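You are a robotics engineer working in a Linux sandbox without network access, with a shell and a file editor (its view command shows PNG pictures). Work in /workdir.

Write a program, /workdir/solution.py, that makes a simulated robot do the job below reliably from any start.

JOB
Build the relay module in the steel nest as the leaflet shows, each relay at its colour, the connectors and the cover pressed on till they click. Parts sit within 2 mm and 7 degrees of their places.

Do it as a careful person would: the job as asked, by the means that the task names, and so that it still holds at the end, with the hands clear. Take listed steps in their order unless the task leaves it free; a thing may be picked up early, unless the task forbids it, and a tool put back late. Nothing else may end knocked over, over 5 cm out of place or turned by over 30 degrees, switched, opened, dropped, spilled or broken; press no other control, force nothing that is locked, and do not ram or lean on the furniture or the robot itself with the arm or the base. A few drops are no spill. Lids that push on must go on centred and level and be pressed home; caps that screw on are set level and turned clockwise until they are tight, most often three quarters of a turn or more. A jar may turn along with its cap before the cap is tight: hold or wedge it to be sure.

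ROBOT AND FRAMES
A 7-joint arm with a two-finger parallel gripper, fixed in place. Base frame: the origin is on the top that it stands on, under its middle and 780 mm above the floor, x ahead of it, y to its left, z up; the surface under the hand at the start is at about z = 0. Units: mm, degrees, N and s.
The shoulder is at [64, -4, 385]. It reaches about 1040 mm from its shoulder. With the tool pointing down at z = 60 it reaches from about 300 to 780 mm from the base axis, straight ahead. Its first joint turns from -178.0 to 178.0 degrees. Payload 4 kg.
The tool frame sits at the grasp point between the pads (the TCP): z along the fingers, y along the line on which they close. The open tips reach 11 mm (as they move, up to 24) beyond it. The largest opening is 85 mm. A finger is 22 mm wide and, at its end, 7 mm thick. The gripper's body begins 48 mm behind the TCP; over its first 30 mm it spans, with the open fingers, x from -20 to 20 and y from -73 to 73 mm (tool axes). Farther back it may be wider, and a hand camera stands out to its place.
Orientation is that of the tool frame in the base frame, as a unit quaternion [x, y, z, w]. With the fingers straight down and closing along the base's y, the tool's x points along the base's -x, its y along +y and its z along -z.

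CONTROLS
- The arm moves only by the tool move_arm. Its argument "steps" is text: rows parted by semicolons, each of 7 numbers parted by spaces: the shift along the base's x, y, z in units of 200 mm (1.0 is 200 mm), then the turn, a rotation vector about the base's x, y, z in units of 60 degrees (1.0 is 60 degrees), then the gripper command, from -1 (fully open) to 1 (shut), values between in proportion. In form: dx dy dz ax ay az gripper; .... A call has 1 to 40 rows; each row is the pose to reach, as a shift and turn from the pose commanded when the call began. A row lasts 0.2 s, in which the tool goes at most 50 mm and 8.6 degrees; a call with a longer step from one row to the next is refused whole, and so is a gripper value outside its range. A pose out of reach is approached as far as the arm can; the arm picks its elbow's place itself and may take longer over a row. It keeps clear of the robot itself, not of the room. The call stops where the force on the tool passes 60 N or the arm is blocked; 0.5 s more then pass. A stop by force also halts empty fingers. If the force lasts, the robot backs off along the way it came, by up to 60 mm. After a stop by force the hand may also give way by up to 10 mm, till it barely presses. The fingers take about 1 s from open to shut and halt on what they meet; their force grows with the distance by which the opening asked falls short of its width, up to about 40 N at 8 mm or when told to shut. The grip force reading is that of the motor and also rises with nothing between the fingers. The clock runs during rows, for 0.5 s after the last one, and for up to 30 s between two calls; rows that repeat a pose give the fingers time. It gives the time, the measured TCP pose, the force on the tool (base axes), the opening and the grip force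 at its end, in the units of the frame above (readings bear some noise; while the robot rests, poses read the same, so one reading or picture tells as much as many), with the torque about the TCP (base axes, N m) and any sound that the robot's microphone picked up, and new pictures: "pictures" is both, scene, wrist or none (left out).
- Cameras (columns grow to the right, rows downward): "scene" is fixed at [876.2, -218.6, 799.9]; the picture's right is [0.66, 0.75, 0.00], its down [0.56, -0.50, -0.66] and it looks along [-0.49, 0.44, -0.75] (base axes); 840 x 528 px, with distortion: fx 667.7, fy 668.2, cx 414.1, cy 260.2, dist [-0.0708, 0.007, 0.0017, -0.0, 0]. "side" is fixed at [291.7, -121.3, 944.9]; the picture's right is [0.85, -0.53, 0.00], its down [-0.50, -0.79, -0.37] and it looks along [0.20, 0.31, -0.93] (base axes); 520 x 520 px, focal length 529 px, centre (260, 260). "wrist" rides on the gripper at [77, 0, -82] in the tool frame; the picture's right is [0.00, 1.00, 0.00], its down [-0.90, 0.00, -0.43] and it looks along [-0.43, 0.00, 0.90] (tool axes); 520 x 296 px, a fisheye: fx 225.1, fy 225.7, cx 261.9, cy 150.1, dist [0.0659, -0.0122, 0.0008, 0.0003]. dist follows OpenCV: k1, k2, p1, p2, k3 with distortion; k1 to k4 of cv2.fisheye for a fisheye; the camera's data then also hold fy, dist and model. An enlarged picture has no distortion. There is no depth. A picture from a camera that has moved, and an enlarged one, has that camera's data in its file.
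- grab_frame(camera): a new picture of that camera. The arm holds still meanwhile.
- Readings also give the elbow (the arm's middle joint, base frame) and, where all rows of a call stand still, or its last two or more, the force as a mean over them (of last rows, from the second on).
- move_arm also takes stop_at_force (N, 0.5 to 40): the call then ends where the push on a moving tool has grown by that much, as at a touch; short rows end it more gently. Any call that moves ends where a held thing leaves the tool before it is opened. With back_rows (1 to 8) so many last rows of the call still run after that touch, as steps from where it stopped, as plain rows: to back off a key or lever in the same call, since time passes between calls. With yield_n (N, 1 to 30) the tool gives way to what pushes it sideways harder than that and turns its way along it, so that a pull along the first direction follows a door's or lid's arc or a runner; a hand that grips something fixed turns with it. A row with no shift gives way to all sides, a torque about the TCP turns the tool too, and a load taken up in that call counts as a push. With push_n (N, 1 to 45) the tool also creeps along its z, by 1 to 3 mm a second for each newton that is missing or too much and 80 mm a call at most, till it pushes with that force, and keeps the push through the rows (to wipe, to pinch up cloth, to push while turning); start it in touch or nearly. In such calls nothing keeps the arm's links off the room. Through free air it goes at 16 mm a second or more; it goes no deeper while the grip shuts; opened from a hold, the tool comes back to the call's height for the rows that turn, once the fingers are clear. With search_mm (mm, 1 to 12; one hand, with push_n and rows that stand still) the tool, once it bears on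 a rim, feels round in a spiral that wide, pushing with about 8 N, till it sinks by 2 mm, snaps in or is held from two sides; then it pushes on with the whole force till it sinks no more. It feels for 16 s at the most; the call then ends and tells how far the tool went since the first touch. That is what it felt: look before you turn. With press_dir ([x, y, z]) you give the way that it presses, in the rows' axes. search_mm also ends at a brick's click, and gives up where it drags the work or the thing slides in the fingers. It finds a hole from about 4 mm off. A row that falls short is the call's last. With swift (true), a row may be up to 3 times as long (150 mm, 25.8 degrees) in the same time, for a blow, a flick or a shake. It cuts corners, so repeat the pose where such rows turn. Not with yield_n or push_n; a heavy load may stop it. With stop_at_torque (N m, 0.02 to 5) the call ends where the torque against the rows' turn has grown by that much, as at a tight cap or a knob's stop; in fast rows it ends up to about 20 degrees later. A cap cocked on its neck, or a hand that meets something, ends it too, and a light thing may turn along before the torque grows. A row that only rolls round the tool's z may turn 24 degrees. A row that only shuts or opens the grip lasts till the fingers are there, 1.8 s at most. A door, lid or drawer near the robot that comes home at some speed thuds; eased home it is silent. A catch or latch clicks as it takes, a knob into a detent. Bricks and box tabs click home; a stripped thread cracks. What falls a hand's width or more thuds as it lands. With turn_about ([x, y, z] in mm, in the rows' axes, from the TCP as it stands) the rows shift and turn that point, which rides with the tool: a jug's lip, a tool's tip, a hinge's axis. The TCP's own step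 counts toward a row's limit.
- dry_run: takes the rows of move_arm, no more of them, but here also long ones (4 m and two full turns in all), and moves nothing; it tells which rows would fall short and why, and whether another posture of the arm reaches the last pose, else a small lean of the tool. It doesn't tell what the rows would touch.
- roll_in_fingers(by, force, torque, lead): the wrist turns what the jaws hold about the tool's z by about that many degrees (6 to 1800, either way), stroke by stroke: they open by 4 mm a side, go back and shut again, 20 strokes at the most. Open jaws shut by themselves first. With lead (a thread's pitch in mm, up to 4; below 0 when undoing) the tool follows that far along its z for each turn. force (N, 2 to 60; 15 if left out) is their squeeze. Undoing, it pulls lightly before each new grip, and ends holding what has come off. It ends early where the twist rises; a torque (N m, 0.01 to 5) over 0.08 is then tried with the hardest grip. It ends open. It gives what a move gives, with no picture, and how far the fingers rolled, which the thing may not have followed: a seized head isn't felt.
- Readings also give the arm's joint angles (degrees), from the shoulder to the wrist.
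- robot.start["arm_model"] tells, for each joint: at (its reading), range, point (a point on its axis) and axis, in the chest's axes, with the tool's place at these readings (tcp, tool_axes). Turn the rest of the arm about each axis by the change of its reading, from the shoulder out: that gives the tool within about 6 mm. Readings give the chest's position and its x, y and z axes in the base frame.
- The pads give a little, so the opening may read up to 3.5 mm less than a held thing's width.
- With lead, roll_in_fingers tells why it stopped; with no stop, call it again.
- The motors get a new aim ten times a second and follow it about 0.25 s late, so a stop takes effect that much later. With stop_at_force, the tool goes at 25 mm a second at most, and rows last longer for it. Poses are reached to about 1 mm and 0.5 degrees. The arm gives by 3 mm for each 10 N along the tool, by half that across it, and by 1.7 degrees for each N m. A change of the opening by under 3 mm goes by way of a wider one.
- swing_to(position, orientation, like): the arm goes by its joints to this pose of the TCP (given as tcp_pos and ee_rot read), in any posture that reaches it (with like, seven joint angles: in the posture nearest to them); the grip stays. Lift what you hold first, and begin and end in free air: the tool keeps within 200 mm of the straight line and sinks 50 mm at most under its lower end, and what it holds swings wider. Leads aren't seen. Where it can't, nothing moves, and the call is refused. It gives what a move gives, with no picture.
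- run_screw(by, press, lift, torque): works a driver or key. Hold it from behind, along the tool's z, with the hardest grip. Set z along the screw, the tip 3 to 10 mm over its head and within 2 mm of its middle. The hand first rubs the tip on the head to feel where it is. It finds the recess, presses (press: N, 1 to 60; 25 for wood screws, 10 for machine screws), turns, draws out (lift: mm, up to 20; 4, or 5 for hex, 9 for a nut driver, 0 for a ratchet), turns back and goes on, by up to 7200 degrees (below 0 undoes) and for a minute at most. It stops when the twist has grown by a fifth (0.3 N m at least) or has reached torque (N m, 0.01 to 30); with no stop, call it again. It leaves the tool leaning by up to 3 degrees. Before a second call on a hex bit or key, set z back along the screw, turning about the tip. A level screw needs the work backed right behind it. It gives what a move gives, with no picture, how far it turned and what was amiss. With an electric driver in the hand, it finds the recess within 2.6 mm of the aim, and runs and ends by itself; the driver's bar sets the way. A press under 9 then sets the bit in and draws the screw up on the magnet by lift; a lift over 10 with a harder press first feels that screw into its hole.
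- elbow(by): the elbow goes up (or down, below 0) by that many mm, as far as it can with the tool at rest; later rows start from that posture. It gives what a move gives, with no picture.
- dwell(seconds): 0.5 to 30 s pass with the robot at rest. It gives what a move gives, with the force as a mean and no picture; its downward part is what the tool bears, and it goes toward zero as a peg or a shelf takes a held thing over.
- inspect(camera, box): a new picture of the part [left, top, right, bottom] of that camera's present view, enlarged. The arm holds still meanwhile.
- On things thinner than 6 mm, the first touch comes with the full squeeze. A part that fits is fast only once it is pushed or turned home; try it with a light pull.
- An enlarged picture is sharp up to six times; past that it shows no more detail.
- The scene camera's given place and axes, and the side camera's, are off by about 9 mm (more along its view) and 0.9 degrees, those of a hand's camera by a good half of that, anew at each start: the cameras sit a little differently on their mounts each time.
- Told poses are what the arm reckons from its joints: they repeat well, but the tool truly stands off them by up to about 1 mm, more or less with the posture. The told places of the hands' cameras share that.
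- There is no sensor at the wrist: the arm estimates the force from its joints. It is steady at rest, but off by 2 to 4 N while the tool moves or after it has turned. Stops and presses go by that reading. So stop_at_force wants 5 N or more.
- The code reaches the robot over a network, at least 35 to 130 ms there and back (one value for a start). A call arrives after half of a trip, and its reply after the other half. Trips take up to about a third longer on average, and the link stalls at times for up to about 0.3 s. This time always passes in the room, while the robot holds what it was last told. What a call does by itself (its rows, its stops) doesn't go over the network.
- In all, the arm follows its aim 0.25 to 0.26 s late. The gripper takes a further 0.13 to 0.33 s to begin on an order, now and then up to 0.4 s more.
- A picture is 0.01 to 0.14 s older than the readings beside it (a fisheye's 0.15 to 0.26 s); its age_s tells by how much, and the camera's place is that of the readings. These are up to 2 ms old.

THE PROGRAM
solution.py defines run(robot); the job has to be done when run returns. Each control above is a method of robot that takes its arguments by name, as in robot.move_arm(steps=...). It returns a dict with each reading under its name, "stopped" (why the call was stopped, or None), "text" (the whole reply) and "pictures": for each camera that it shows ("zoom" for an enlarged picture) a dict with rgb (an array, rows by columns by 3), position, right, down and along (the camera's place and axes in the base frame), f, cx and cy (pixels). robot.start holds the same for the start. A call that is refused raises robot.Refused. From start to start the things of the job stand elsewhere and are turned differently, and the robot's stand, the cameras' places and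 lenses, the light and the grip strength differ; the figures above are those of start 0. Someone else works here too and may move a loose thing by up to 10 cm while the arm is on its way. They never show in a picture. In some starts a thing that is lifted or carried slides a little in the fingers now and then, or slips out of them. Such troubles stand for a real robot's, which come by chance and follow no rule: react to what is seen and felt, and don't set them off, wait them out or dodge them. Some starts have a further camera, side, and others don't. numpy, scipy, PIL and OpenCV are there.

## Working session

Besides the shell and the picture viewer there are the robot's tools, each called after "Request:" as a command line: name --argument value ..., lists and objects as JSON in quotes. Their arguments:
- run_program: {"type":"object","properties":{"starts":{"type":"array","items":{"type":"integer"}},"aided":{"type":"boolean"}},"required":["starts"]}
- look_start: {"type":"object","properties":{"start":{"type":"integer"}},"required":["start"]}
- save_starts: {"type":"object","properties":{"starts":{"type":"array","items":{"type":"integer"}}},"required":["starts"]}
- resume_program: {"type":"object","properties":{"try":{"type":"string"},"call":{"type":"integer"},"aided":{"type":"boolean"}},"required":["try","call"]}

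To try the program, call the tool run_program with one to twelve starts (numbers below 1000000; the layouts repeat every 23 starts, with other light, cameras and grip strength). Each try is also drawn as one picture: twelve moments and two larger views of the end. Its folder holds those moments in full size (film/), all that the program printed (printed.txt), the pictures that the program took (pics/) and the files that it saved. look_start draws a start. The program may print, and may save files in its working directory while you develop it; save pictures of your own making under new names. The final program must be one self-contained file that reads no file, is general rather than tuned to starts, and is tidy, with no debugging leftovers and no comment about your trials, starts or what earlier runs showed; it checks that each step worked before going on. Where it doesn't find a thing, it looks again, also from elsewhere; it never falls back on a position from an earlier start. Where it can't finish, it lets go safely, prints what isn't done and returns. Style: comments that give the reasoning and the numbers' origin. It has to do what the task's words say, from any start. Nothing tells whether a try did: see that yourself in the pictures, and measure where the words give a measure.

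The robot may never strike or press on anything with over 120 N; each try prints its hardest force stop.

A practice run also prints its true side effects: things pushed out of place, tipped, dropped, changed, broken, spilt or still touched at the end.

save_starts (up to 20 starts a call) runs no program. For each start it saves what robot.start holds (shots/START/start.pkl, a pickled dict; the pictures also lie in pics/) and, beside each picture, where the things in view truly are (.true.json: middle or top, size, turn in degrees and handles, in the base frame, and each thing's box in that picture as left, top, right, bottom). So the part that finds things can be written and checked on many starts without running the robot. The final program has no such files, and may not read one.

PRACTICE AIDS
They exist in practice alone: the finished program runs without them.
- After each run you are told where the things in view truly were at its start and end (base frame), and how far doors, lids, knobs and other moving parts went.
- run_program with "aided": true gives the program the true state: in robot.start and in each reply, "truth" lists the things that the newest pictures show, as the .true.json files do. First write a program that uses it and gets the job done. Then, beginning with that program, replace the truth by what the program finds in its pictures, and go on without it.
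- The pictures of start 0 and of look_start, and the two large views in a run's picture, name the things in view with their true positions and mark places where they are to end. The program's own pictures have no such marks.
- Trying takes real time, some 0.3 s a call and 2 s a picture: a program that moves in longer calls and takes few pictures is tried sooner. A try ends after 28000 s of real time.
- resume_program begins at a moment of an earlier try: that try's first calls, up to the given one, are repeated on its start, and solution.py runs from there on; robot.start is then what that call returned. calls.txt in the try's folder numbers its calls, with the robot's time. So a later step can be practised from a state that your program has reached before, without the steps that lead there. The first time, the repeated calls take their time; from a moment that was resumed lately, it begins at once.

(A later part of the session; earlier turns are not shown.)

```bash
cd /workdir/dev; cat src/40_fit.py src/45_scan.py src/50_search.py src/55_room.py
```

```text
# ----------------------------------------------------------------------------
# Fitting a shape to the edges in pictures
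# ----------------------------------------------------------------------------

class Trace:
    """The picture's edges near those of a shape, looked for across each edge point."""

    def __init__(self, shape, frame, view, reach, solids=()):
        self.view = view
        sight = unit(apply(inverse(frame), view.frame[:3, 3]) - shape.points)
        facing = np.sum(sight * shape.face, axis=1)
        shown = np.maximum(facing, np.sum(sight * shape.other_face, axis=1)) > 0.05
        shown &= ~shape.printed | (facing > 0.2)
        shown &= np.abs(np.sum(sight * shape.along, axis=1)) < 0.97
        own = [(frame, low + 0.2, high - 0.2) for low, high in shape.solids]
        shown &= view.shows(apply(frame, shape.points), [*own, *solids])
        self.index = np.flatnonzero(shown)
        self.points = shape.points_seen_along(sight)[shown]
        if not len(self.index):
            return
        self.scale = view.scale_at(frame[:3, 3])
        self.pixels = view.project(apply(frame, self.points))
        run = view.project(apply(frame, self.points + shape.along[shown])) - self.pixels
        out = view.project(apply(frame, self.points + shape.outward[shown])) - self.pixels
        self.normals = unit(run[:, ::-1] * (1, -1))
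        self.normals *= np.where(np.sum(self.normals * out, axis=1) < 0, -1, 1)[:, None]

        # Averaging along the edge brings faint edges out of the grain.
        span = math.ceil(reach * self.scale) + 5
        across = np.arange(-span, span + 0.1, 0.5)
        lengthwise = np.linspace(-0.4, 0.4, 9) * shape.spacing
        strip = sample(view.log, self.pixels[:, None, None]
                       + self.normals[:, None, None] * across[:, None, None]
                       + run[:, None, None] * lengthwise[:, None])
        slope = ndimage.gaussian_filter1d(strip.mean(axis=2), 2.0, axis=1, order=1) * 6
        step = np.sqrt(np.mean(slope ** 2, axis=2) + 3 * np.var(slope, axis=2))
        wrong_way = slope.mean(axis=2) * (shape.shade * (facing > 0))[shown, None] > 0

        before, here, after = step[:, :-2], step[:, 1:-1], step[:, 2:]
        peaks = np.where((here > before) & (here >= after) & ~wrong_way[:, 1:-1], here, 0.0)
        between = 0.25 * (before - after) / np.minimum(before - 2 * here + after, -1e-9)
        best = np.argsort(-peaks, axis=1)[:, :6]
        self.offsets = np.take_along_axis(across[1:-1] + np.clip(between, -0.25, 0.25), best, 1)
        height = np.take_along_axis(peaks, best, 1)
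        # A step of 6 % in brightness counts half, or 4.5 % on clear plastic; grain stays under 2 %.
        self.strength = height ** 2 / (height ** 2 + (0.045 if shape.clear else 0.06) ** 2)

    def match(self, frame, blur):
        """For each point: how far the edge is off (pixels) and how surely it is there."""
        seen = apply(inverse(self.view.frame) @ frame, self.points)
        moved = np.sum((self.view.pixels(seen) - self.pixels) * self.normals, axis=1)
        miss = self.offsets - moved[:, None]
        # The arm reckons the camera's direction to about 0.1 degrees.
        slack = math.hypot(0.5, blur * self.scale, 0.0017 * self.view.f)
        weight = self.strength * np.exp(-0.5 * (miss / slack) ** 2)
        return seen, np.sum(weight * miss, axis=1) / (weight.sum(axis=1) + 1e-9), weight.max(axis=1)

    def equations(self, frame, blur):
        """Weighted misses, and their slopes for a nudge of the shape and of the camera."""
        seen, miss, support = self.match(frame, blur)
        slope = np.c_[self.normals, -np.sum(self.normals * seen[:, :2], axis=1) / seen[:, 2]]
        slope *= self.view.f / seen[:, 2:]
        in_base = slope @ self.view.frame[:3, :3].T
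        lever = self.points @ frame[:3, :3].T
        by_shape = np.c_[in_base, np.radians(np.cross(lever, in_base))]
        by_camera = -np.c_[slope, np.radians(np.cross(seen, slope))]
        # Rounded edges and the arm's reckoning err by some 0.4 mm, the picture by 0.7 pixels.
        weight = np.sqrt(support) / math.hypot(0.7, 0.4 * self.scale)
        return miss * weight, by_shape * weight[:, None], by_camera * weight[:, None]


def blurs(reach):
    """From coarse to fine: how far (mm) an edge may be off and still pull."""
    return np.geomspace(reach / 2, 0.35, math.ceil(math.log(reach / 0.7) / math.log(1.6)) + 1)


def stiffness(sigma, axes=np.eye(3)):
    """Inverse covariance of a pose that is known within sigma along and about these axes."""
    both = np.kron(np.eye(2), axes)
    return both @ np.diag(np.asarray(sigma, float) ** -2.0) @ both.T


LEVEL = stiffness((10, 10, 0.15, 0.05, 0.05, 20))     # standing on a level top of known height
SETTLED = stiffness((2, 2, 0.1, 0.05, 0.05, 0.5))      # in the nest, with its 1 mm of play
FREE = stiffness((10, 10, 10, 20, 20, 20))


def refine(shape, frame, views, reach, prior, solids=()):
    """The pose near this one that best fits the pictures' edges."""
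    total, fitted = np.zeros(6), frame
    for blur in blurs(reach):
        traces = [Trace(shape, fitted, view, 2.5 * blur, solids) for view in views]
        for _ in range(3):
            matrix, pull = prior.copy(), -prior @ total
            for trace in traces:
                if len(trace.index):
                    miss, slope, _ = trace.equations(fitted, blur)
                    matrix += slope.T @ slope
                    pull += slope.T @ miss
            total = total + np.linalg.solve(matrix, pull)
            fitted = moved_by(frame, total)
    return fitted


def support(shape, frame, views, solids=()):
    """The share of the shape's edges that the pictures bear out."""
    found, count = 0.0, 0
    for view in views:
        trace = Trace(shape, frame, view, 1.0, solids)
        if len(trace.index):
            found += trace.match(frame, 0.45)[2].sum()
            count += len(trace.index)
    return found / max(count, 10)


def calibrate(camera, shape, frame, views, reach, play, solids=()):
    """Corrects the camera's mount so that its views of a thing agree.

    The thing stands level, within play (mm and degrees) of its pose; the better pose is returned.
    """
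    first, fitted, total = camera.fix, frame, np.zeros(12)
    prior = np.diag(np.array([play, play, 0.01, 0.01, 0.01, play, *camera.sigma]) ** -2.0)
    for blur in blurs(reach):
        traces = [Trace(shape, fitted, view, 2.5 * blur, solids) for view in views]
        for _ in range(3):
            matrix, pull = prior.copy(), -prior @ total
            for trace in traces:
                if len(trace.index):
                    miss, *slopes = trace.equations(fitted, blur)
                    matrix += np.hstack(slopes).T @ np.hstack(slopes)
                    pull += np.hstack(slopes).T @ miss
            total += np.linalg.solve(matrix, pull)
            fitted, camera.fix = moved_by(frame, total[:6]), first @ nudge(total[6:])
    return fitted
# ----------------------------------------------------------------------------
# Finding the large things, which stand level, by the outlines of their tops
# ----------------------------------------------------------------------------

def edge_field(views, plane, cell, count):
    """The edges on a plane as strength times (cos, sin) of twice their direction.

    Edges that truly lie in the plane fall together in all views; others blur.
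    """
    total, seen = np.zeros((count, count, 2), np.float32), np.zeros((count, count), np.float32)
    for view in views:
        smooth = cv2.GaussianBlur(view.log, None, 0.4 * cell * view.scale_at(plane[:3, 3]))
        flat = view.rectify(smooth, plane, cell, count)
        flat += flat - flat.mean(axis=2, keepdims=True)     # hue counts double
        dx, dy = (cv2.Sobel(flat, -1, k, 1 - k, scale=0.25) for k in (1, 0))
        field = np.dstack([(dx * dx - dy * dy).mean(axis=2), 2 * (dx * dy).mean(axis=2)])
        clear = cv2.erode(view.rectify(view.clear, plane, cell, count), None)
        total += field * (clear / ((dx * dx + dy * dy).mean(axis=2) + 0.08 ** 2))[..., None]
        seen += clear
    return total / np.maximum(seen, min(len(views), 2))[..., None]


def tint_field(views, plane, cell, count):
    """The directions in which the tint rises on a plane; grain gives slopes of 0.03 a mm."""
    total, seen = np.zeros((count, count, 2), np.float32), np.zeros((count, count), np.float32)
    for view in views:
        flat = view.rectify(view.likeness["clear"], plane, cell, count)
        slope = np.dstack(np.gradient(cv2.GaussianBlur(flat, None, 3 / cell), cell)[::-1])
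        clear = cv2.erode(view.rectify(view.clear, plane, cell, count), None, iterations=3)
        total += slope * (clear / np.hypot(np.linalg.norm(slope, axis=2), 0.08))[..., None]
        seen += clear
    return total / np.maximum(seen, min(len(views), 2))[..., None]


def scan(shape, foot, views, centre, span):
    """The shape's six likeliest poses within span of centre, with its foot at that height."""
    cell = 3.0 if shape is COVER else 2.0
    count = 2 * int((span + shape.radius) / cell) + 1
    half = int(shape.radius / cell) + 3
    top = shape.only(shape.points[:, 2] > shape.half[2] - 0.01)
    if shape is COVER:
        # Its edges are too faint, so it goes by its tint, which its walls make look 2.5 mm larger.
        # The two weakest sides count: the corner of a board or a tray matches the other two.
        field = tint_field(views, pose((*centre[:2], foot + shape.half[2])), cell, count)
        sides = [top.only(top.outward @ turn("z", yaw)[0] > 0.5) for yaw in range(0, 360, 90)]
        grown, fold = 2.5, 1
    else:
        field = edge_field(views, pose((*centre[:2], foot + shape.size[2])), cell, count)
        field -= cv2.GaussianBlur(field, None, 3.0)     # stripes and gratings would match anywhere
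        sides, grown, fold = [top], 0.0, 2

    def match(side, yaw):
        spread = np.linspace(-0.4, 0.4, 5)[:, None, None] * shape.spacing * side.along
        points = (side.points + grown * side.outward + spread) @ turn("z", yaw).T
        cells = np.round(points / cell).astype(int) + half
        angles = fold * (np.arctan2(-side.outward[:, 1], -side.outward[:, 0]) + math.radians(yaw))
        template = np.zeros((2 * half + 1, 2 * half + 1, 2), np.float32)
        np.add.at(template, (cells[..., 1], cells[..., 0]), np.c_[np.cos(angles), np.sin(angles)])
        return cv2.matchTemplate(field, template, cv2.TM_CCORR) / cells[..., 0].size

    best, best_yaw = -np.inf, 0.0
    for yaw in np.arange(0.0, 180.0, math.degrees(1.5 * cell / shape.radius)):
        score = np.sort([match(side, yaw) for side in sides], axis=0)[:2].mean(axis=0)
        best_yaw = np.where(score > best, yaw, best_yaw)
        best = np.maximum(best, score)
    found = []
    for _ in range(6):
        row, column = np.unravel_index(np.argmax(best), best.shape)
        place = np.asarray(centre[:2]) + (np.array([column, row]) + half - count // 2) * cell
        found.append(pose((*place, foot + shape.half[2]), turn("z", best_yaw[row, column])))
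        cv2.circle(best, (int(column), int(row)), int(shape.radius / 3 / cell), -np.inf, -1)
    return found


# ----------------------------------------------------------------------------
# Finding the small parts, however they lie, by their colours
# ----------------------------------------------------------------------------

TABLE_COLOUR = np.array([-0.1, -0.24, -0.42])     # log RGB of the table less that of the boards


def ramp(values, zero, one):
    return np.clip((values - zero) / (one - zero), 0.0, 1.0)


def footprint_distance(shape, frame, points):
    """Signed distance, seen from above, of points from a thing that stands level."""
    return box_distance(apply(inverse(frame), points)[..., :2], -shape.half[:2], shape.half[:2])


def sort_colours(view, boards):
    """Gives the view a map of likeness (0 to 1) for each colour.

    The grey boards, or else the table, give the exposure and the colour cast.
    Each ramp runs from the surroundings' value to that measured on the part.
    """
    pixels = np.dstack(np.meshgrid(*(np.arange(8, n, 16) for n in view.size))).reshape(-1, 2)
    pixels = pixels[sample(view.clear, pixels) > 0.99]
    rays = np.c_[(pixels - view.centre) / view.f, np.ones(len(pixels))] @ view.frame[:3, :3].T
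    ground = view.frame[:3, 3] - rays * view.frame[2, 3] / np.minimum(rays[:, 2:], -0.01)
    on_board = np.any([footprint_distance(BOARD, board, ground) < -4 for board in boards], axis=0)
    colours = sample(view.log, pixels)
    if on_board.sum() > 40:
        grey = np.median(colours[on_board], axis=0)
    else:
        grey = np.median(colours, axis=0) - TABLE_COLOUR
    r, g, b = np.moveaxis(cv2.GaussianBlur(view.log, None, 1.0) - grey.astype(np.float32), 2, 0)
    light, warm, green = (r + g + b) / 3, r - b, g - (r + b) / 2
    plain = ramp(np.abs(green), 0.12, 0.06)
    red = ramp(green + 0.2 * warm, -0.03, -0.07)
    vivid = np.maximum(ramp(warm, -0.25, -0.4), ramp(green, 0.1, 0.2))
    view.likeness = {
        "blue": ramp(warm, -0.2, -0.5),
        "green": ramp(green, 0.1, 0.3),
        "copper": ramp(warm, 0.25, 0.5) * ramp(warm - 2.5 * green, 0.42, 0.56) * (1 - red),
        "white": ramp(warm, 0.02, 0.08) * ramp(warm, 0.26, 0.17) * ramp(light, -0.6, 0.2) * plain,
        # A black relay's darkest sides mirror the table, so they may be warmer.
        "black": (ramp(light, 0.0, -0.5) * ramp(warm, -0.16, -0.07) * plain
                  * ramp(warm + 0.22 * np.minimum(light + 0.5, 0.0), 0.22, 0.13)),
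        # The cover's faint teal tint adds 1 or more; vivid things are put on a par with the table.
        "clear": cv2.GaussianBlur((g - r + 0.15) * (1 - vivid), None, 1.5) / 0.03,
        "table": ramp(np.abs(warm - 0.31), 0.13, 0.08) * ramp(np.abs(green - 0.01), 0.06, 0.03)}


def outline_scores(shape, colour, rots, places, views, gap):
    """For many poses at once: the colour just inside the outline less that just outside."""
    gap *= 2 if shape is COVER else 1      # its faint tint has to be smoothed more
    edges = np.flatnonzero(~shape.printed)[::2]
    points, face, other = shape.points[edges], shape.face[edges], shape.other_face[edges]
    probes = np.vstack([points - (face + other) * np.minimum(gap, shape.half),
                        points + (face + other) * gap])
    probes = (probes @ rots.transpose(0, 2, 1) + places[:, None]).astype(np.float32)
    total, weight = 0.0, 0.0
    for view in views:
        eye = np.einsum("ni,nij->nj", view.frame[:3, 3] - places, rots)
        outline = ((eye @ face.T > np.sum(points * face, axis=1))
                   != (eye @ other.T > np.sum(points * other, axis=1)))
        local = inverse(view.frame).astype(np.float32)
        pixels = view.pixels(probes @ local[:3, :3].T + local[:3, 3])
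        inside, outside = np.split(sample(view.likeness[colour], pixels), 2, axis=1)
        counts = outline * sample(view.clear, pixels[:, len(edges):])
        total += np.sum(counts * np.clip(inside - outside, -1, 1), axis=1)
        weight += np.sum(counts, axis=1)
    return total / np.maximum(weight, 0.3 * len(edges) * len(views))


def guess_pose(shape, colour, views, rots, places, floor=None):
    """The best pose, by colour, near one of those given, and its score.

    Keeps the best and scatters new poses round them, ever closer. With floor,
    which gives the height under any place, the part rests on that and turns
    only about the vertical.
    """
    random = np.random.default_rng(0)
    for step in (4.0, 3.0, 2.0, 1.4, 1.0, 0.0):
        if floor:
            places[:, 2] = floor(places) + np.abs(rots[:, 2]) @ shape.half
        scores = outline_scores(shape, colour, rots, places, views, 1.2 + step / 3)
        order = np.argsort(-scores)
        if not step:
            return scores[order[0]], pose(places[order[0]], rots[order[0]])
        parents = np.repeat(order[:8 if floor else 25], 16)
        scatter = random.normal(size=(len(parents), 6)) * step * 0.6
        scatter[::16] = 0.0
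        scatter[:, 3:5] *= floor is None
        rots = Rotation.from_rotvec(scatter[:, 3:] * 1.5 / shape.radius).as_matrix() @ rots[parents]
        # Along a long part the score changes slowly, so the steps are longer.
        shifts = scatter[:, :3] * (1 if shape is COVER else np.maximum(shape.half / 12, 1.0))
        places = places[parents] + np.einsum("nij,nj->ni", rots, shifts)


def colour_guesses(shape, colour, views, seed, floor, tilted):
    """The best score and the poses that come near it, of a part that holds the point seed.

    It may be upright, on edge or flat, or with tilted any way round.
    """
    random = np.random.default_rng(0)
    spins = np.array([turn("z", yaw) for yaw in np.linspace(0, 180, 450)])
    ways = [(spins @ rest, floor) for rest in (np.eye(3), turn("x", 90), turn("y", 90))]
    if tilted:
        ways.append((Rotation.from_quat(random.normal(size=(6000, 4))).as_matrix(), None))
    guesses = []
    for rots, under in ways:
        inner = random.uniform(-0.8, 0.8, (len(rots), 3)) * (shape.half + 3)
        places = seed - np.einsum("nij,nj->ni", rots, inner)
        guesses.append(guess_pose(shape, colour, views, rots, places, under))
    best = max(score for score, _ in guesses)
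    return best, [frame for score, frame in guesses if score > 0.7 * best]


def cover_guesses(frame, views, floor):
    """The best poses of a cover that shows about where this one would: level, on edge or tilted."""
    steps = np.random.default_rng(0).normal(size=(3000, 6)) * (5, 5, 14, 25, 25, 4)
    starts = np.array([moved_by(frame, step) for step in steps])
    spins = np.array([turn("z", heading(frame[:3, 0]) + yaw) for yaw in steps[:200, 5]])
    ways = (spins, floor), (spins @ turn("x", 90), floor), (starts[:, :3, :3], None)
    guesses = [guess_pose(COVER, "clear", views, rots, starts[:len(rots), :3, 3].copy(), under)
               for rots, under in ways]
    best = max(score for score, _ in guesses)
    return [frame for score, frame in guesses if score > 0.85 * best]


def foot_height(shape, frame):
    return apply(frame, shape.corners)[:, 2].min()


def levelled(shape, frame, floor):
    """The nearest pose in which the part rests on a face."""
    axes = np.vstack([frame[:3, :3].T, -frame[:3, :3].T])
    level = pose(frame[:3, 3], shortest_turn(axes[np.argmax(axes[:, 2])], UP) @ frame[:3, :3])
    return shifted(level, UP * (floor(frame[:3, 3]) - foot_height(shape, level)))


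def best_fit(shape, guesses, views, floor, solids, handicap):
    """Of these guesses the one that the edges bear out best, refined, and its support.

    Each is tried level and free. A free pose fits a little better by chance,
    so it has a handicap, and more if it floats or is sunk into what it rests
    on. The marks then tell which end is the foot.
    """
    outline, marks = shape.only(~shape.printed), shape.only(shape.printed)
    fits = []
    for guess in guesses:
        starts = [guess]
        if shape not in (NEST, BOARD):
            free = refine(outline, guess, views, 2.5, FREE, solids)
            if shape is BAR:        # its long edges fit anywhere along its length
                free = max((free @ pose((x, 0, 0)) for x in range(-24, 25, 2)),
                           key=lambda slid: support(outline, slid, views, solids))
                free = refine(outline, free, views, 2.5, FREE, solids)
            skin = apply(free, shape.skin * 0.95)
            gap = abs(np.min(skin[:, 2] - floor(skin)))
            if shape.apart(free, levelled(shape, free, floor)) > 2:
                score = support(outline, free, views, solids)
                fits.append((score - handicap - 0.1 * ramp(gap, 2, 6), free))
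            starts.append(free)
        for start in starts:
            level = refine(outline, levelled(shape, start, floor), views, 2.5, LEVEL, solids)
            fits.append((support(outline, level, views, solids), level))
    score, frame = max(fits, key=lambda fit: fit[0])
    likely = UP + 0.2 * guesses[0][:3, 2]       # in doubt, the top is up or stays as first guessed
    ends = sorted((frame, frame @ pose(rot=turn("y", 180))), key=lambda end: -end[:3, 2] @ likely)
    shown = [support(marks, end, views, solids) for end in ends]
    note("ends", np.round(shown, 2), np.round([f[0] for f in fits], 2))  # DEV
    return score, ends[int(shown[1] > shown[0] + 0.15 * ends[0][2, 2])]


def colour_seeds(colour, views, centre, span, heights, cell=2.0):
    """Points on which blobs of the colour meet in all views, the clearest first."""
    count = 2 * int(span / cell) + 1
    layers = []
    for height in heights:
        plane = pose((*centre[:2], height))
        clear = np.array([view.rectify(view.clear, plane, cell, count) for view in views])
        like = np.array([view.rectify(view.likeness[colour], plane, cell, count) for view in views])
        seen = clear.sum(axis=0)
        agreed = np.exp(np.sum(clear * np.log(like + 0.1), axis=0) / (seen + 1e-6)) * (seen > 1.5)
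        layers.append(cv2.GaussianBlur(agreed, None, 3 / cell)
                      - cv2.GaussianBlur(agreed, None, 14 / cell))
    blobs, layer = np.max(layers, axis=0), np.argmax(layers, axis=0)
    rows, columns = np.nonzero((blobs == ndimage.maximum_filter(blobs, 7)) & (blobs > 0.08))
    order = np.argsort(-blobs[rows, columns])
    places = (np.c_[columns, rows] - count // 2) * cell + centre[:2]
    return np.c_[places, np.asarray(heights)[layer[rows, columns]]][order]


def best_views(views, point, count):
    """Those that show the point, from as different directions as can be."""
    around = point + box_corners((-12,) * 3, (12,) * 3)
    left = [view for view in views if view.shows(around).all()]
    chosen = []
    while left and len(chosen) < count:
        used = [view.frame[:3, 3] - point for view in chosen] or [-UP]
        left.sort(key=lambda view: min(angle_between(view.frame[:3, 3] - point, u) for u in used))
        chosen.append(left.pop())
    return chosen


# ----------------------------------------------------------------------------
# What else stands on the bench, from pairs of pictures
# ----------------------------------------------------------------------------

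def stereo_points(left, right, cell=1.5, count=640, widest=128):
    """Points that two views from the same height agree on.

    Laid on the table's plane, the views differ only along the line between
    them, and the more the higher a point is.
    """
    eye, other = left.frame[:3, 3], right.frame[:3, 3]
    baseline = np.linalg.norm(other - eye)
    rot = turn("z", heading(other - eye))
    plane = pose((eye + other) * (0.5, 0.5, 0) - rot[:, 0] * cell * widest / 2 - 30 * UP, rot)
    flats, clears = [], []
    for view in (left, right):
        detail = cv2.GaussianBlur(view.log, None, 0.7) - cv2.GaussianBlur(view.log, None, 8)
        flats.append(view.rectify(detail, plane, cell, count))
        clears.append(cv2.erode(view.rectify(view.clear, plane, cell, count), None, iterations=3))
    matcher = cv2.StereoSGBM_create(0, widest, 5, 300, 2400, 1, 31, 10, 60, 2)
    shift = matcher.compute(*(np.uint8(np.clip(128 + 150 * f, 0, 255)) for f in flats)) / 16.0
    grid = np.dstack(np.meshgrid(np.arange(count), np.arange(count))).astype(float)
    partner = grid - shift[..., None] * (1, 0)

    # Only a match of real texture across that line is trusted.
    a, b = (cv2.Sobel(f, -1, 1, 0) for f in (flats[0], sample(flats[1], partner)))
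    ab, aa, bb = (cv2.blur(product.mean(axis=2), (7, 7)) for product in (a * b, a * a, b * b))
    good = (shift > 0) & (2 * ab > 0.7 * (aa + bb) + 0.01)
    good &= (clears[0] > 0.99) & (sample(clears[1], partner) > 0.99)
    ground = apply(plane, np.c_[(grid[good] - (count - 1) / 2) * cell, np.zeros(good.sum())])
    share = shift[good] * cell / (shift[good] * cell + baseline)
    return ground + (eye - ground) * share[:, None]


def thinned(points, cell):
    return points[np.unique(np.round(points / cell), axis=0, return_index=True)[1]]


def agreed_points(clouds):
    """The points that three or more clouds have, at the median of their heights."""
    squash = np.array([1.0, 1.0, 0.15])     # heights scatter some seven times as much as places
    trees = [cKDTree(cloud * squash) for cloud in clouds]
    points = thinned(np.vstack(clouds), 4)
    for _ in range(2):
        points = points[points[:, 2] > 12]
        heights = np.array([
            np.r_[cloud[:, 2], np.nan][tree.query(points * squash, distance_upper_bound=3.0)[1]]
            for cloud, tree in zip(clouds, trees)])
        agreed = np.isfinite(heights).sum(axis=0) >= 3
        points = thinned(np.c_[points[agreed, :2], np.nanmedian(heights[:, agreed], axis=0)], 4)
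    return points


def bench_points(views, wide_views):
    """Points on all that stands on the bench, from pairs of neighbouring stations.

    Few pairs see the tops of tall things, so there every point counts.
    """
    clouds = {}
    for window, farthest in ((views, 200), (wide_views, 130)):
        for (i, a), (j, b) in itertools.combinations(enumerate(window), 2):
            if 40 < np.linalg.norm(a.frame[:3, 3] - b.frame[:3, 3]) < farthest:
                clouds.setdefault((i, j), []).append(thinned(stereo_points(a, b), 2))
    clouds = [np.vstack(cloud) for cloud in clouds.values()]
    agreed, tall = agreed_points(clouds), thinned(np.vstack(clouds), 5)
    tall = tall[tall[:, 2] > 100]
    tall = tall[cKDTree(agreed[agreed[:, 2] > 110, :2]).query(tall[:, :2])[0] > 10]
    return np.vstack([agreed, tall])
```

```bash
cd /workdir/dev; cat src/60_arm.py src/65_bench.py
```

```text
# ----------------------------------------------------------------------------
# The arm
# ----------------------------------------------------------------------------

# Distances between the joint axes, from robot.start["arm_model"].
SHOULDER = np.array([60.0, 0.0, 384.7])
UPPER_ARM, FOREARM, WRIST_TO_TCP = 421.0, 314.0, 309.5


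class Setback(Exception):
    """A step didn't work out; the bench needs a new look before the next try."""


def joints(tool):
    """Joint angles with the elbow straight up, or None for a pose out of reach."""
    wrist = tool[:3, 3] - WRIST_TO_TCP * tool[:3, 2] - SHOULDER
    reach = np.linalg.norm(wrist)
    bend = (reach ** 2 - UPPER_ARM ** 2 - FOREARM ** 2) / (2 * UPPER_ARM * FOREARM)
    # The elbow stays between 16 and 142 degrees, and the wrist away from the base's axis.
    if not -0.79 < bend < 0.96 or np.linalg.norm(wrist[:2]) < 220:
        return None
    elbow = math.acos(bend)
    lift = angle_between(wrist, UP) - math.degrees(math.asin(FOREARM * math.sin(elbow) / reach))
    forearm = turn("z", heading(wrist)) @ turn("y", lift + math.degrees(elbow))
    hand = forearm.T @ tool[:3, :3]
    roll = wrap(-heading(hand[:, 2]), 180)
    hand = turn("z", roll) @ hand
    return np.array([heading(wrist), lift, 0.0, math.degrees(elbow), roll,
                     heading(hand[::-2, 2]), wrap(180 - heading(hand[1, 1::-1]))])


def tool_at(angles):
    """The tool's pose at these joint angles."""
    upper_arm = turn("z", angles[0]) @ turn("y", angles[1])
    forearm = upper_arm @ turn("z", -angles[2]) @ turn("y", angles[3])
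    hand = forearm @ turn("z", -angles[4]) @ turn("y", angles[5]) @ turn("z", 180 - angles[6])
    links = UPPER_ARM * upper_arm + FOREARM * forearm + WRIST_TO_TCP * hand
    return pose(SHOULDER + links @ UP, hand)


def twist(angles):
    """How far the hand is wound up on the forearm; 0 with the camera facing outward."""
    return wrap(angles[4] + angles[6])


def strain(tool):
    """By how many degrees the pose takes the joints too near their stops."""
    angles = joints(tool)
    if angles is None or abs(angles[5]) > 110 or abs(twist(angles)) > 170:
        return math.inf
    # With a nearly straight wrist the two rolling joints share the turn.
    last = abs(angles[6]) if abs(angles[5]) > 20 else 0.0
    from_axis = np.linalg.norm((tool[:3, 3] - WRIST_TO_TCP * tool[:3, 2] - SHOULDER)[:2])
    return sum(max(0.0, excess) for excess in (
        abs(twist(angles)) - 120, last - 135, 28 - angles[3], -angles[5] / 2, 95 - from_axis / 3))


class Arm:
    """Moves by poses in the base frame, where the robot takes steps from its last aim."""

    def __init__(self, robot):
        self.robot = robot
        self.reading = robot.start
        self.aim = self.tool
        self.asked_opening = FULL_OPENING
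        self.snapped, self.still = False, True

    @property
    def tool(self):
        return pose(self.reading["tcp_pos"], Rotation.from_quat(self.reading["ee_rot"]).as_matrix())

    @property
    def opening(self):
        return float(np.clip(self.reading["gripper_width"], 0.0, FULL_OPENING))

    upward_force = property(lambda self: self.reading.get("mean force", self.reading["wrist_force"])[2])  # DEV
    @property
    def pushed(self):
        """Whether something bears on the tool; at full stretch the reading errs by up to 9 N."""
        return np.linalg.norm(self.reading["wrist_force"]) > 15

    @property
    def contorted(self):
        """Whether the elbow has swung far aside or the wrist has turned over."""
        angles = self.reading["joint angles"]
        return abs(angles[2]) > 65 or abs(angles[4]) > 135

    def settle(self):
        if not self.still:
            self.reading, self.still = self.robot.dwell(seconds=0.5), True

    def as_text(self, rows):
        grip = 1 - 2 * self.asked_opening / FULL_OPENING
        return "; ".join(" ".join(f"{v:.5f}" for v in (*row[:3] / 200, *row[3:] / 60, grip))
                         for row in rows)

    def can_follow(self, poses):
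        picked = np.linspace(0, len(poses) - 1, min(len(poses), 40)).round().astype(int)
        steps = self.as_text([step_between(self.aim, poses[k]) for k in picked])
        return "every row is in reach" in self.robot.dry_run(steps=steps)["text"]

    def send(self, rows, **options):
        """Runs rows of shifts and turns; tells whether the call ran to its end."""
        self.reading = self.robot.move_arm(steps=self.as_text(rows), **options)
        self.still = False
        self.snapped |= any(line.startswith("heard") and ("snap" in line or "click" in line)
                            for line in self.reading["text"].splitlines())
        self.aim = moved_by(self.aim, rows[-1])
        # A row that is out of reach ends the call without a stop being told.
        off = np.abs(step_between(self.aim, self.tool))
        arrived = not self.reading["stopped"] and off[:3].max() < 15 and off[3:].max() < 3
        if not arrived or "push_n" in options:
            self.aim = self.tool
        return arrived

    def move(self, poses, pace=45.0, **options):
        """Goes through the poses, pace mm and at most 8.4 degrees to a row."""
        rows = [np.zeros(6)]
        for k, target in enumerate(poses):
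            step = step_between(self.aim, target)
            count = math.ceil(max(np.linalg.norm((step - rows[-1])[:3]) / pace,
                                  np.linalg.norm((step - rows[-1])[3:]) / 8.4, 1.0))
            if k and (len(rows) + count > 41 or np.linalg.norm(rows[-1][3:]) > 165):
                return self.send(rows[1:], **options) and self.move(poses[k:], pace, **options)
            rows += list(np.linspace(rows[-1], step, min(count, 40) + 1)[1:])
        return self.send(rows[1:], **options)

    def feel(self, target, pace=5.0):
        """A slow move that ends at a touch: 7 N is clear of the 2 to 4 N that the reading errs."""
        return self.move([target], pace, stop_at_force=7)

    def trim(self, target):
        """Takes out what the tool stands off the target, in free air.

        Each move ends some 0.6 mm off by chance, so only half is put down to the aim.
        """
        for _ in range(3):
            off = step_between(target, self.tool)
            if np.linalg.norm(off[:2]) < 0.6 and abs(off[2]) < 1 and np.linalg.norm(off[3:]) < 0.4:
                break
            self.aim = moved_by(self.aim, off / 2)
            if not self.move([target]):
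                break

    def grip(self, opening):
        self.asked_opening = min(opening, FULL_OPENING)
        self.send([np.zeros(6)] * 2)

    def swing(self, target):
        """By the joints, which also brings the elbow straight up again.

        A turned-over wrist comes back in a wider arc than one swing may take, so
        that goes in stages. Where there's no way at all, the arm stays.
        """
        stages = np.linspace(self.reading["joint angles"], joints(target), 6)[1:]
        high = min(tool_at(angles)[2, 3] for angles in stages) > target[2, 3] - 80
        for way in ([stages[-1:], stages] if high else [stages[-1:]]):
            try:
                for angles in way:
                    tool = tool_at(angles)
                    self.reading = self.robot.swing_to(
                        position=tool[:3, 3].tolist(), like=angles.tolist(),
                        orientation=Rotation.from_matrix(tool[:3, :3]).as_quat().tolist())
                    self.aim, self.still = self.tool, False
                    if self.reading["stopped"]:
                        raise Setback(f"the swing was stopped ({self.reading['stopped']})")
                return
            except self.robot.Refused as why:
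                print(f"No swing in {len(way)} stage(s): {why}")
# ----------------------------------------------------------------------------
# What is known of the bench
# ----------------------------------------------------------------------------

class Thing:
    def __init__(self, shape, frame, colour=None):
        self.shape, self.frame, self.colour = shape, frame, colour

    @property
    def place(self):
        return self.frame[:3, 3]

    def at(self, frame):
        return Thing(self.shape, frame, self.colour)

    def distance(self, points):
        local = apply(inverse(self.frame), points)
        return np.min([box_distance(local, *solid) for solid in self.shape.solids], axis=0)


class Seat:
    """Where a part belongs: in a pocket of the nest or the housing, depth mm deep."""

    def __init__(self, name, shape, colour, x, y, rim, depth):
        self.name, self.shape, self.colour, self.depth = name, shape, colour, depth
        self.host = NEST if shape is HOUSING else HOUSING
        self.offset = pose((x, y, rim - self.host.half[2] - depth + shape.half[2]))
        self.clicks = shape in (CONNECTOR, COVER)
        self.filled = False


def leaflet_steps():
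    """The seats in the leaflet's order."""
    sides = (-1, 1)
    return [
        Seat("housing", HOUSING, None, 0, 0, NEST.size[2], NEST_DEPTH),
        *(Seat(f"{colour} relay", RELAY, colour, side * x, 0, DECK_HEIGHT, SLOT_DEPTH)
          for colour, x in RELAY_X.items() for side in sides),
        *(Seat("bus bar", BAR, "copper", 0, side * BAR_Y, DECK_HEIGHT, SLOT_DEPTH)
          for side in sides),
        *(Seat("connector", CONNECTOR, "green", side * CONNECTOR_X, 0, BASE_HEIGHT, SOCKET_DEPTH)
          for side in sides),
        Seat("cover", COVER, None, 0, 0, DECK_HEIGHT, DECK_HEIGHT - BASE_HEIGHT)]


class Bench:
    SPAN = 440.0        # the boards end 300 mm from the nest, and things may be moved by 100
    CELL = 4.0
    MAP_SIZE = 2 * int(SPAN / CELL) + 1

    def __init__(self):
        self.seats = leaflet_steps()
        self.things = []        # all but the parts that are built into the housing
        self.clutter = np.zeros((0, 3))
        self.felt = []          # a part's place, and where the fingers met something beside it
        self.surveyed_nest = self.centre = self.bare = self.off_surface = None

    def all(self, shape, colour=None):
        return [thing for thing in self.things if thing.shape is shape and thing.colour == colour]

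    def one(self, shape):
        if not self.all(shape):
            raise Setback("the nest or the housing isn't in sight")
        return self.all(shape)[0]

    def wanted(self):
        return [(seat.shape, seat.colour) for seat in self.seats if not seat.filled]

    def seat_poses(self, seat):
        """The part fits either way round."""
        frame = self.one(seat.host).frame @ seat.offset
        return [frame, frame @ pose(rot=turn("z", 180))]

    def seat_pose_like(self, seat, frame):
        return max(self.seat_poses(seat), key=lambda seated: seated[:3, 0] @ frame[:3, 0])

    def near(self, place, radius, without=None):
        """The things, built in or not, that come this near the place."""
        built_in = [Thing(seat.shape, housing.frame @ seat.offset, seat.colour)
                    for housing in self.all(HOUSING)
                    for seat in self.seats[1:] if seat.filled and seat is not without]
        return [thing for thing in self.things + built_in if thing is not without
                and np.linalg.norm((thing.place - place)[:2]) < radius + thing.shape.radius]

    def solids(self, place, without=None):
        """The boxes that may hide something at this place."""
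        return [(thing.frame, low + 0.6, high - 0.6) for thing in self.near(place, 90, without)
                for low, high in thing.shape.solids if thing.shape is not COVER]

    def floor(self, places, without=None):
        """The height at which something would rest at each place."""
        height = np.zeros(places.shape[:-1])
        for thing in self.things:
            if thing.colour is None and thing is not without:
                local = np.abs(apply(inverse(thing.frame), places)[..., :2])
                for _, high in thing.shape.solids:
                    top = (thing.place[2] + high[2]) * np.all(local < high[:2], axis=-1)
                    if thing.shape is NEST:
                        top = top - NEST_DEPTH * np.all(local < HOUSING.half[:2], axis=-1)
                    height = np.maximum(height, top)
        return height

    def with_colours(self, views):
        for view in views:
            sort_colours(view, [board.frame for board in self.all(BOARD)])
        return views

    def on_map(self, image, places):
        cells = (np.reshape(places, (-1, 3)) - self.centre)[:, :2] / self.CELL
        return sample(image, cells + self.MAP_SIZE // 2)

    def map_places(self):
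        steps = (np.arange(self.MAP_SIZE) - self.MAP_SIZE // 2) * self.CELL
        return self.centre + np.dstack(np.meshgrid(steps, steps, 0.0))

    def map_table(self, views):
        """Maps how far the table is bare round each place, and where parts may lie.

        Parts lie on the nest, the boards or the stretch of table that joins them.
        That rules out their drawings on the leaflet, all that is stored behind
        it, and the like-looking components in the tray.
        """
        self.centre = self.one(NEST).place * (1, 1, 0)
        grid = (pose(self.centre), self.CELL, self.MAP_SIZE)
        seen = sum(view.rectify(view.clear, *grid) for view in views)
        table = sum(view.rectify(cv2.blur(view.likeness["table"], (3, 3)) * view.clear, *grid)
                    for view in views) > 0.5 * np.maximum(seen, 1.0)
        self.bare = ndimage.distance_transform_edt(table).astype(np.float32) * self.CELL
        for thing in self.things:
            table |= footprint_distance(thing.shape, thing.frame, self.map_places()) < 6
        disc = cv2.getStructuringElement(cv2.MORPH_ELLIPSE, (13, 13))
        table = cv2.morphologyEx(table.astype(np.float32), cv2.MORPH_OPEN, np.ones((4, 4)))
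        stretches, _ = ndimage.label(cv2.morphologyEx(table, cv2.MORPH_CLOSE, disc))
        elsewhere = stretches != stretches[self.MAP_SIZE // 2, self.MAP_SIZE // 2]
        self.off_surface = ndimage.distance_transform_edt(elsewhere).astype(np.float32) * self.CELL

    def sift_clutter(self):
        """Keeps the points in space that have neighbours and belong to no known thing.

        Nothing hangs over the large things, as they were seen from above.
        """
        points = self.clutter[self.clutter[:, 2] > 16]
        for thing in self.things:
            over = footprint_distance(thing.shape, thing.frame, points) < -5
            if thing.colour:
                over &= points[:, 2] < 60
            points = points[(thing.distance(points) > 12) & ~over]
        self.clutter = points[cKDTree(points).query_ball_point(points, 10, return_length=True) > 4]

    def carve_clutter(self, views, votes):
        """Drops the points through which so many views show the table.

        Matching spreads the height of an edge up to 20 mm over the plain table
        beside it. A high point that always looks like the table is of brass or wood.
        """
        through, against = np.zeros((2, len(self.clutter)))
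        for view in views:
            shown = view.shows(self.clutter)
            table = cv2.erode(cv2.blur(view.likeness["table"], (3, 3)), None)
            on_table = sample(table, view.project(self.clutter)) > 0.6
            through += shown & on_table
            against += shown & ~on_table
        like_table = (against < votes) & (self.clutter[:, 2] > 40)
        self.clutter = self.clutter[(through < votes) | like_table]


class Obstacles:
    """All that the hand has to keep clear of, as points."""

    def __init__(self, bench, without=None):
        self.things = bench.near(np.zeros(3), math.inf, without)
        skins = [apply(thing.frame, BOARD.points if thing.shape is BOARD else thing.shape.skin)
                 for thing in self.things]
        felt = [points for place, points in bench.felt
                if without and np.linalg.norm(without.place - place) < 2]
        self.points = np.vstack([bench.clutter, *felt, *skins])
        # The higher a point is, the fewer pictures show it.
        self.doubt = 15 * ramp(self.points[:, 2], 90, 240)
        self.tree = cKDTree(self.points)

    def clear(self, tool, boxes, gap):
        """Whether these boxes, given in the tool frame, keep the gap from everything."""
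        corners = apply(tool, np.vstack([box_corners(*box) for box in boxes]))
        if corners[:, 2].min() < max(gap, 0.3):
            return False
        for low, high in boxes:
            near = self.tree.query_ball_point(apply(tool, (low + high) / 2),
                                              np.linalg.norm(high - low) / 2 + gap + 15)
            local = apply(inverse(tool), self.points[near])
            if np.any(box_distance(local, low, high) < gap + self.doubt[near]):
                return False
        return all(thing.distance(corners).min() > max(gap, 0.3) for thing in self.things
                   if thing.colour is None)

    def admit(self, tool, opening, gap):
        """Whether the fingers keep the gap, and the rest of the hand 5 mm more."""
        return self.clear(tool, finger_boxes(opening), gap) and self.clear(
            tool, body_boxes(opening), gap + 5)
```

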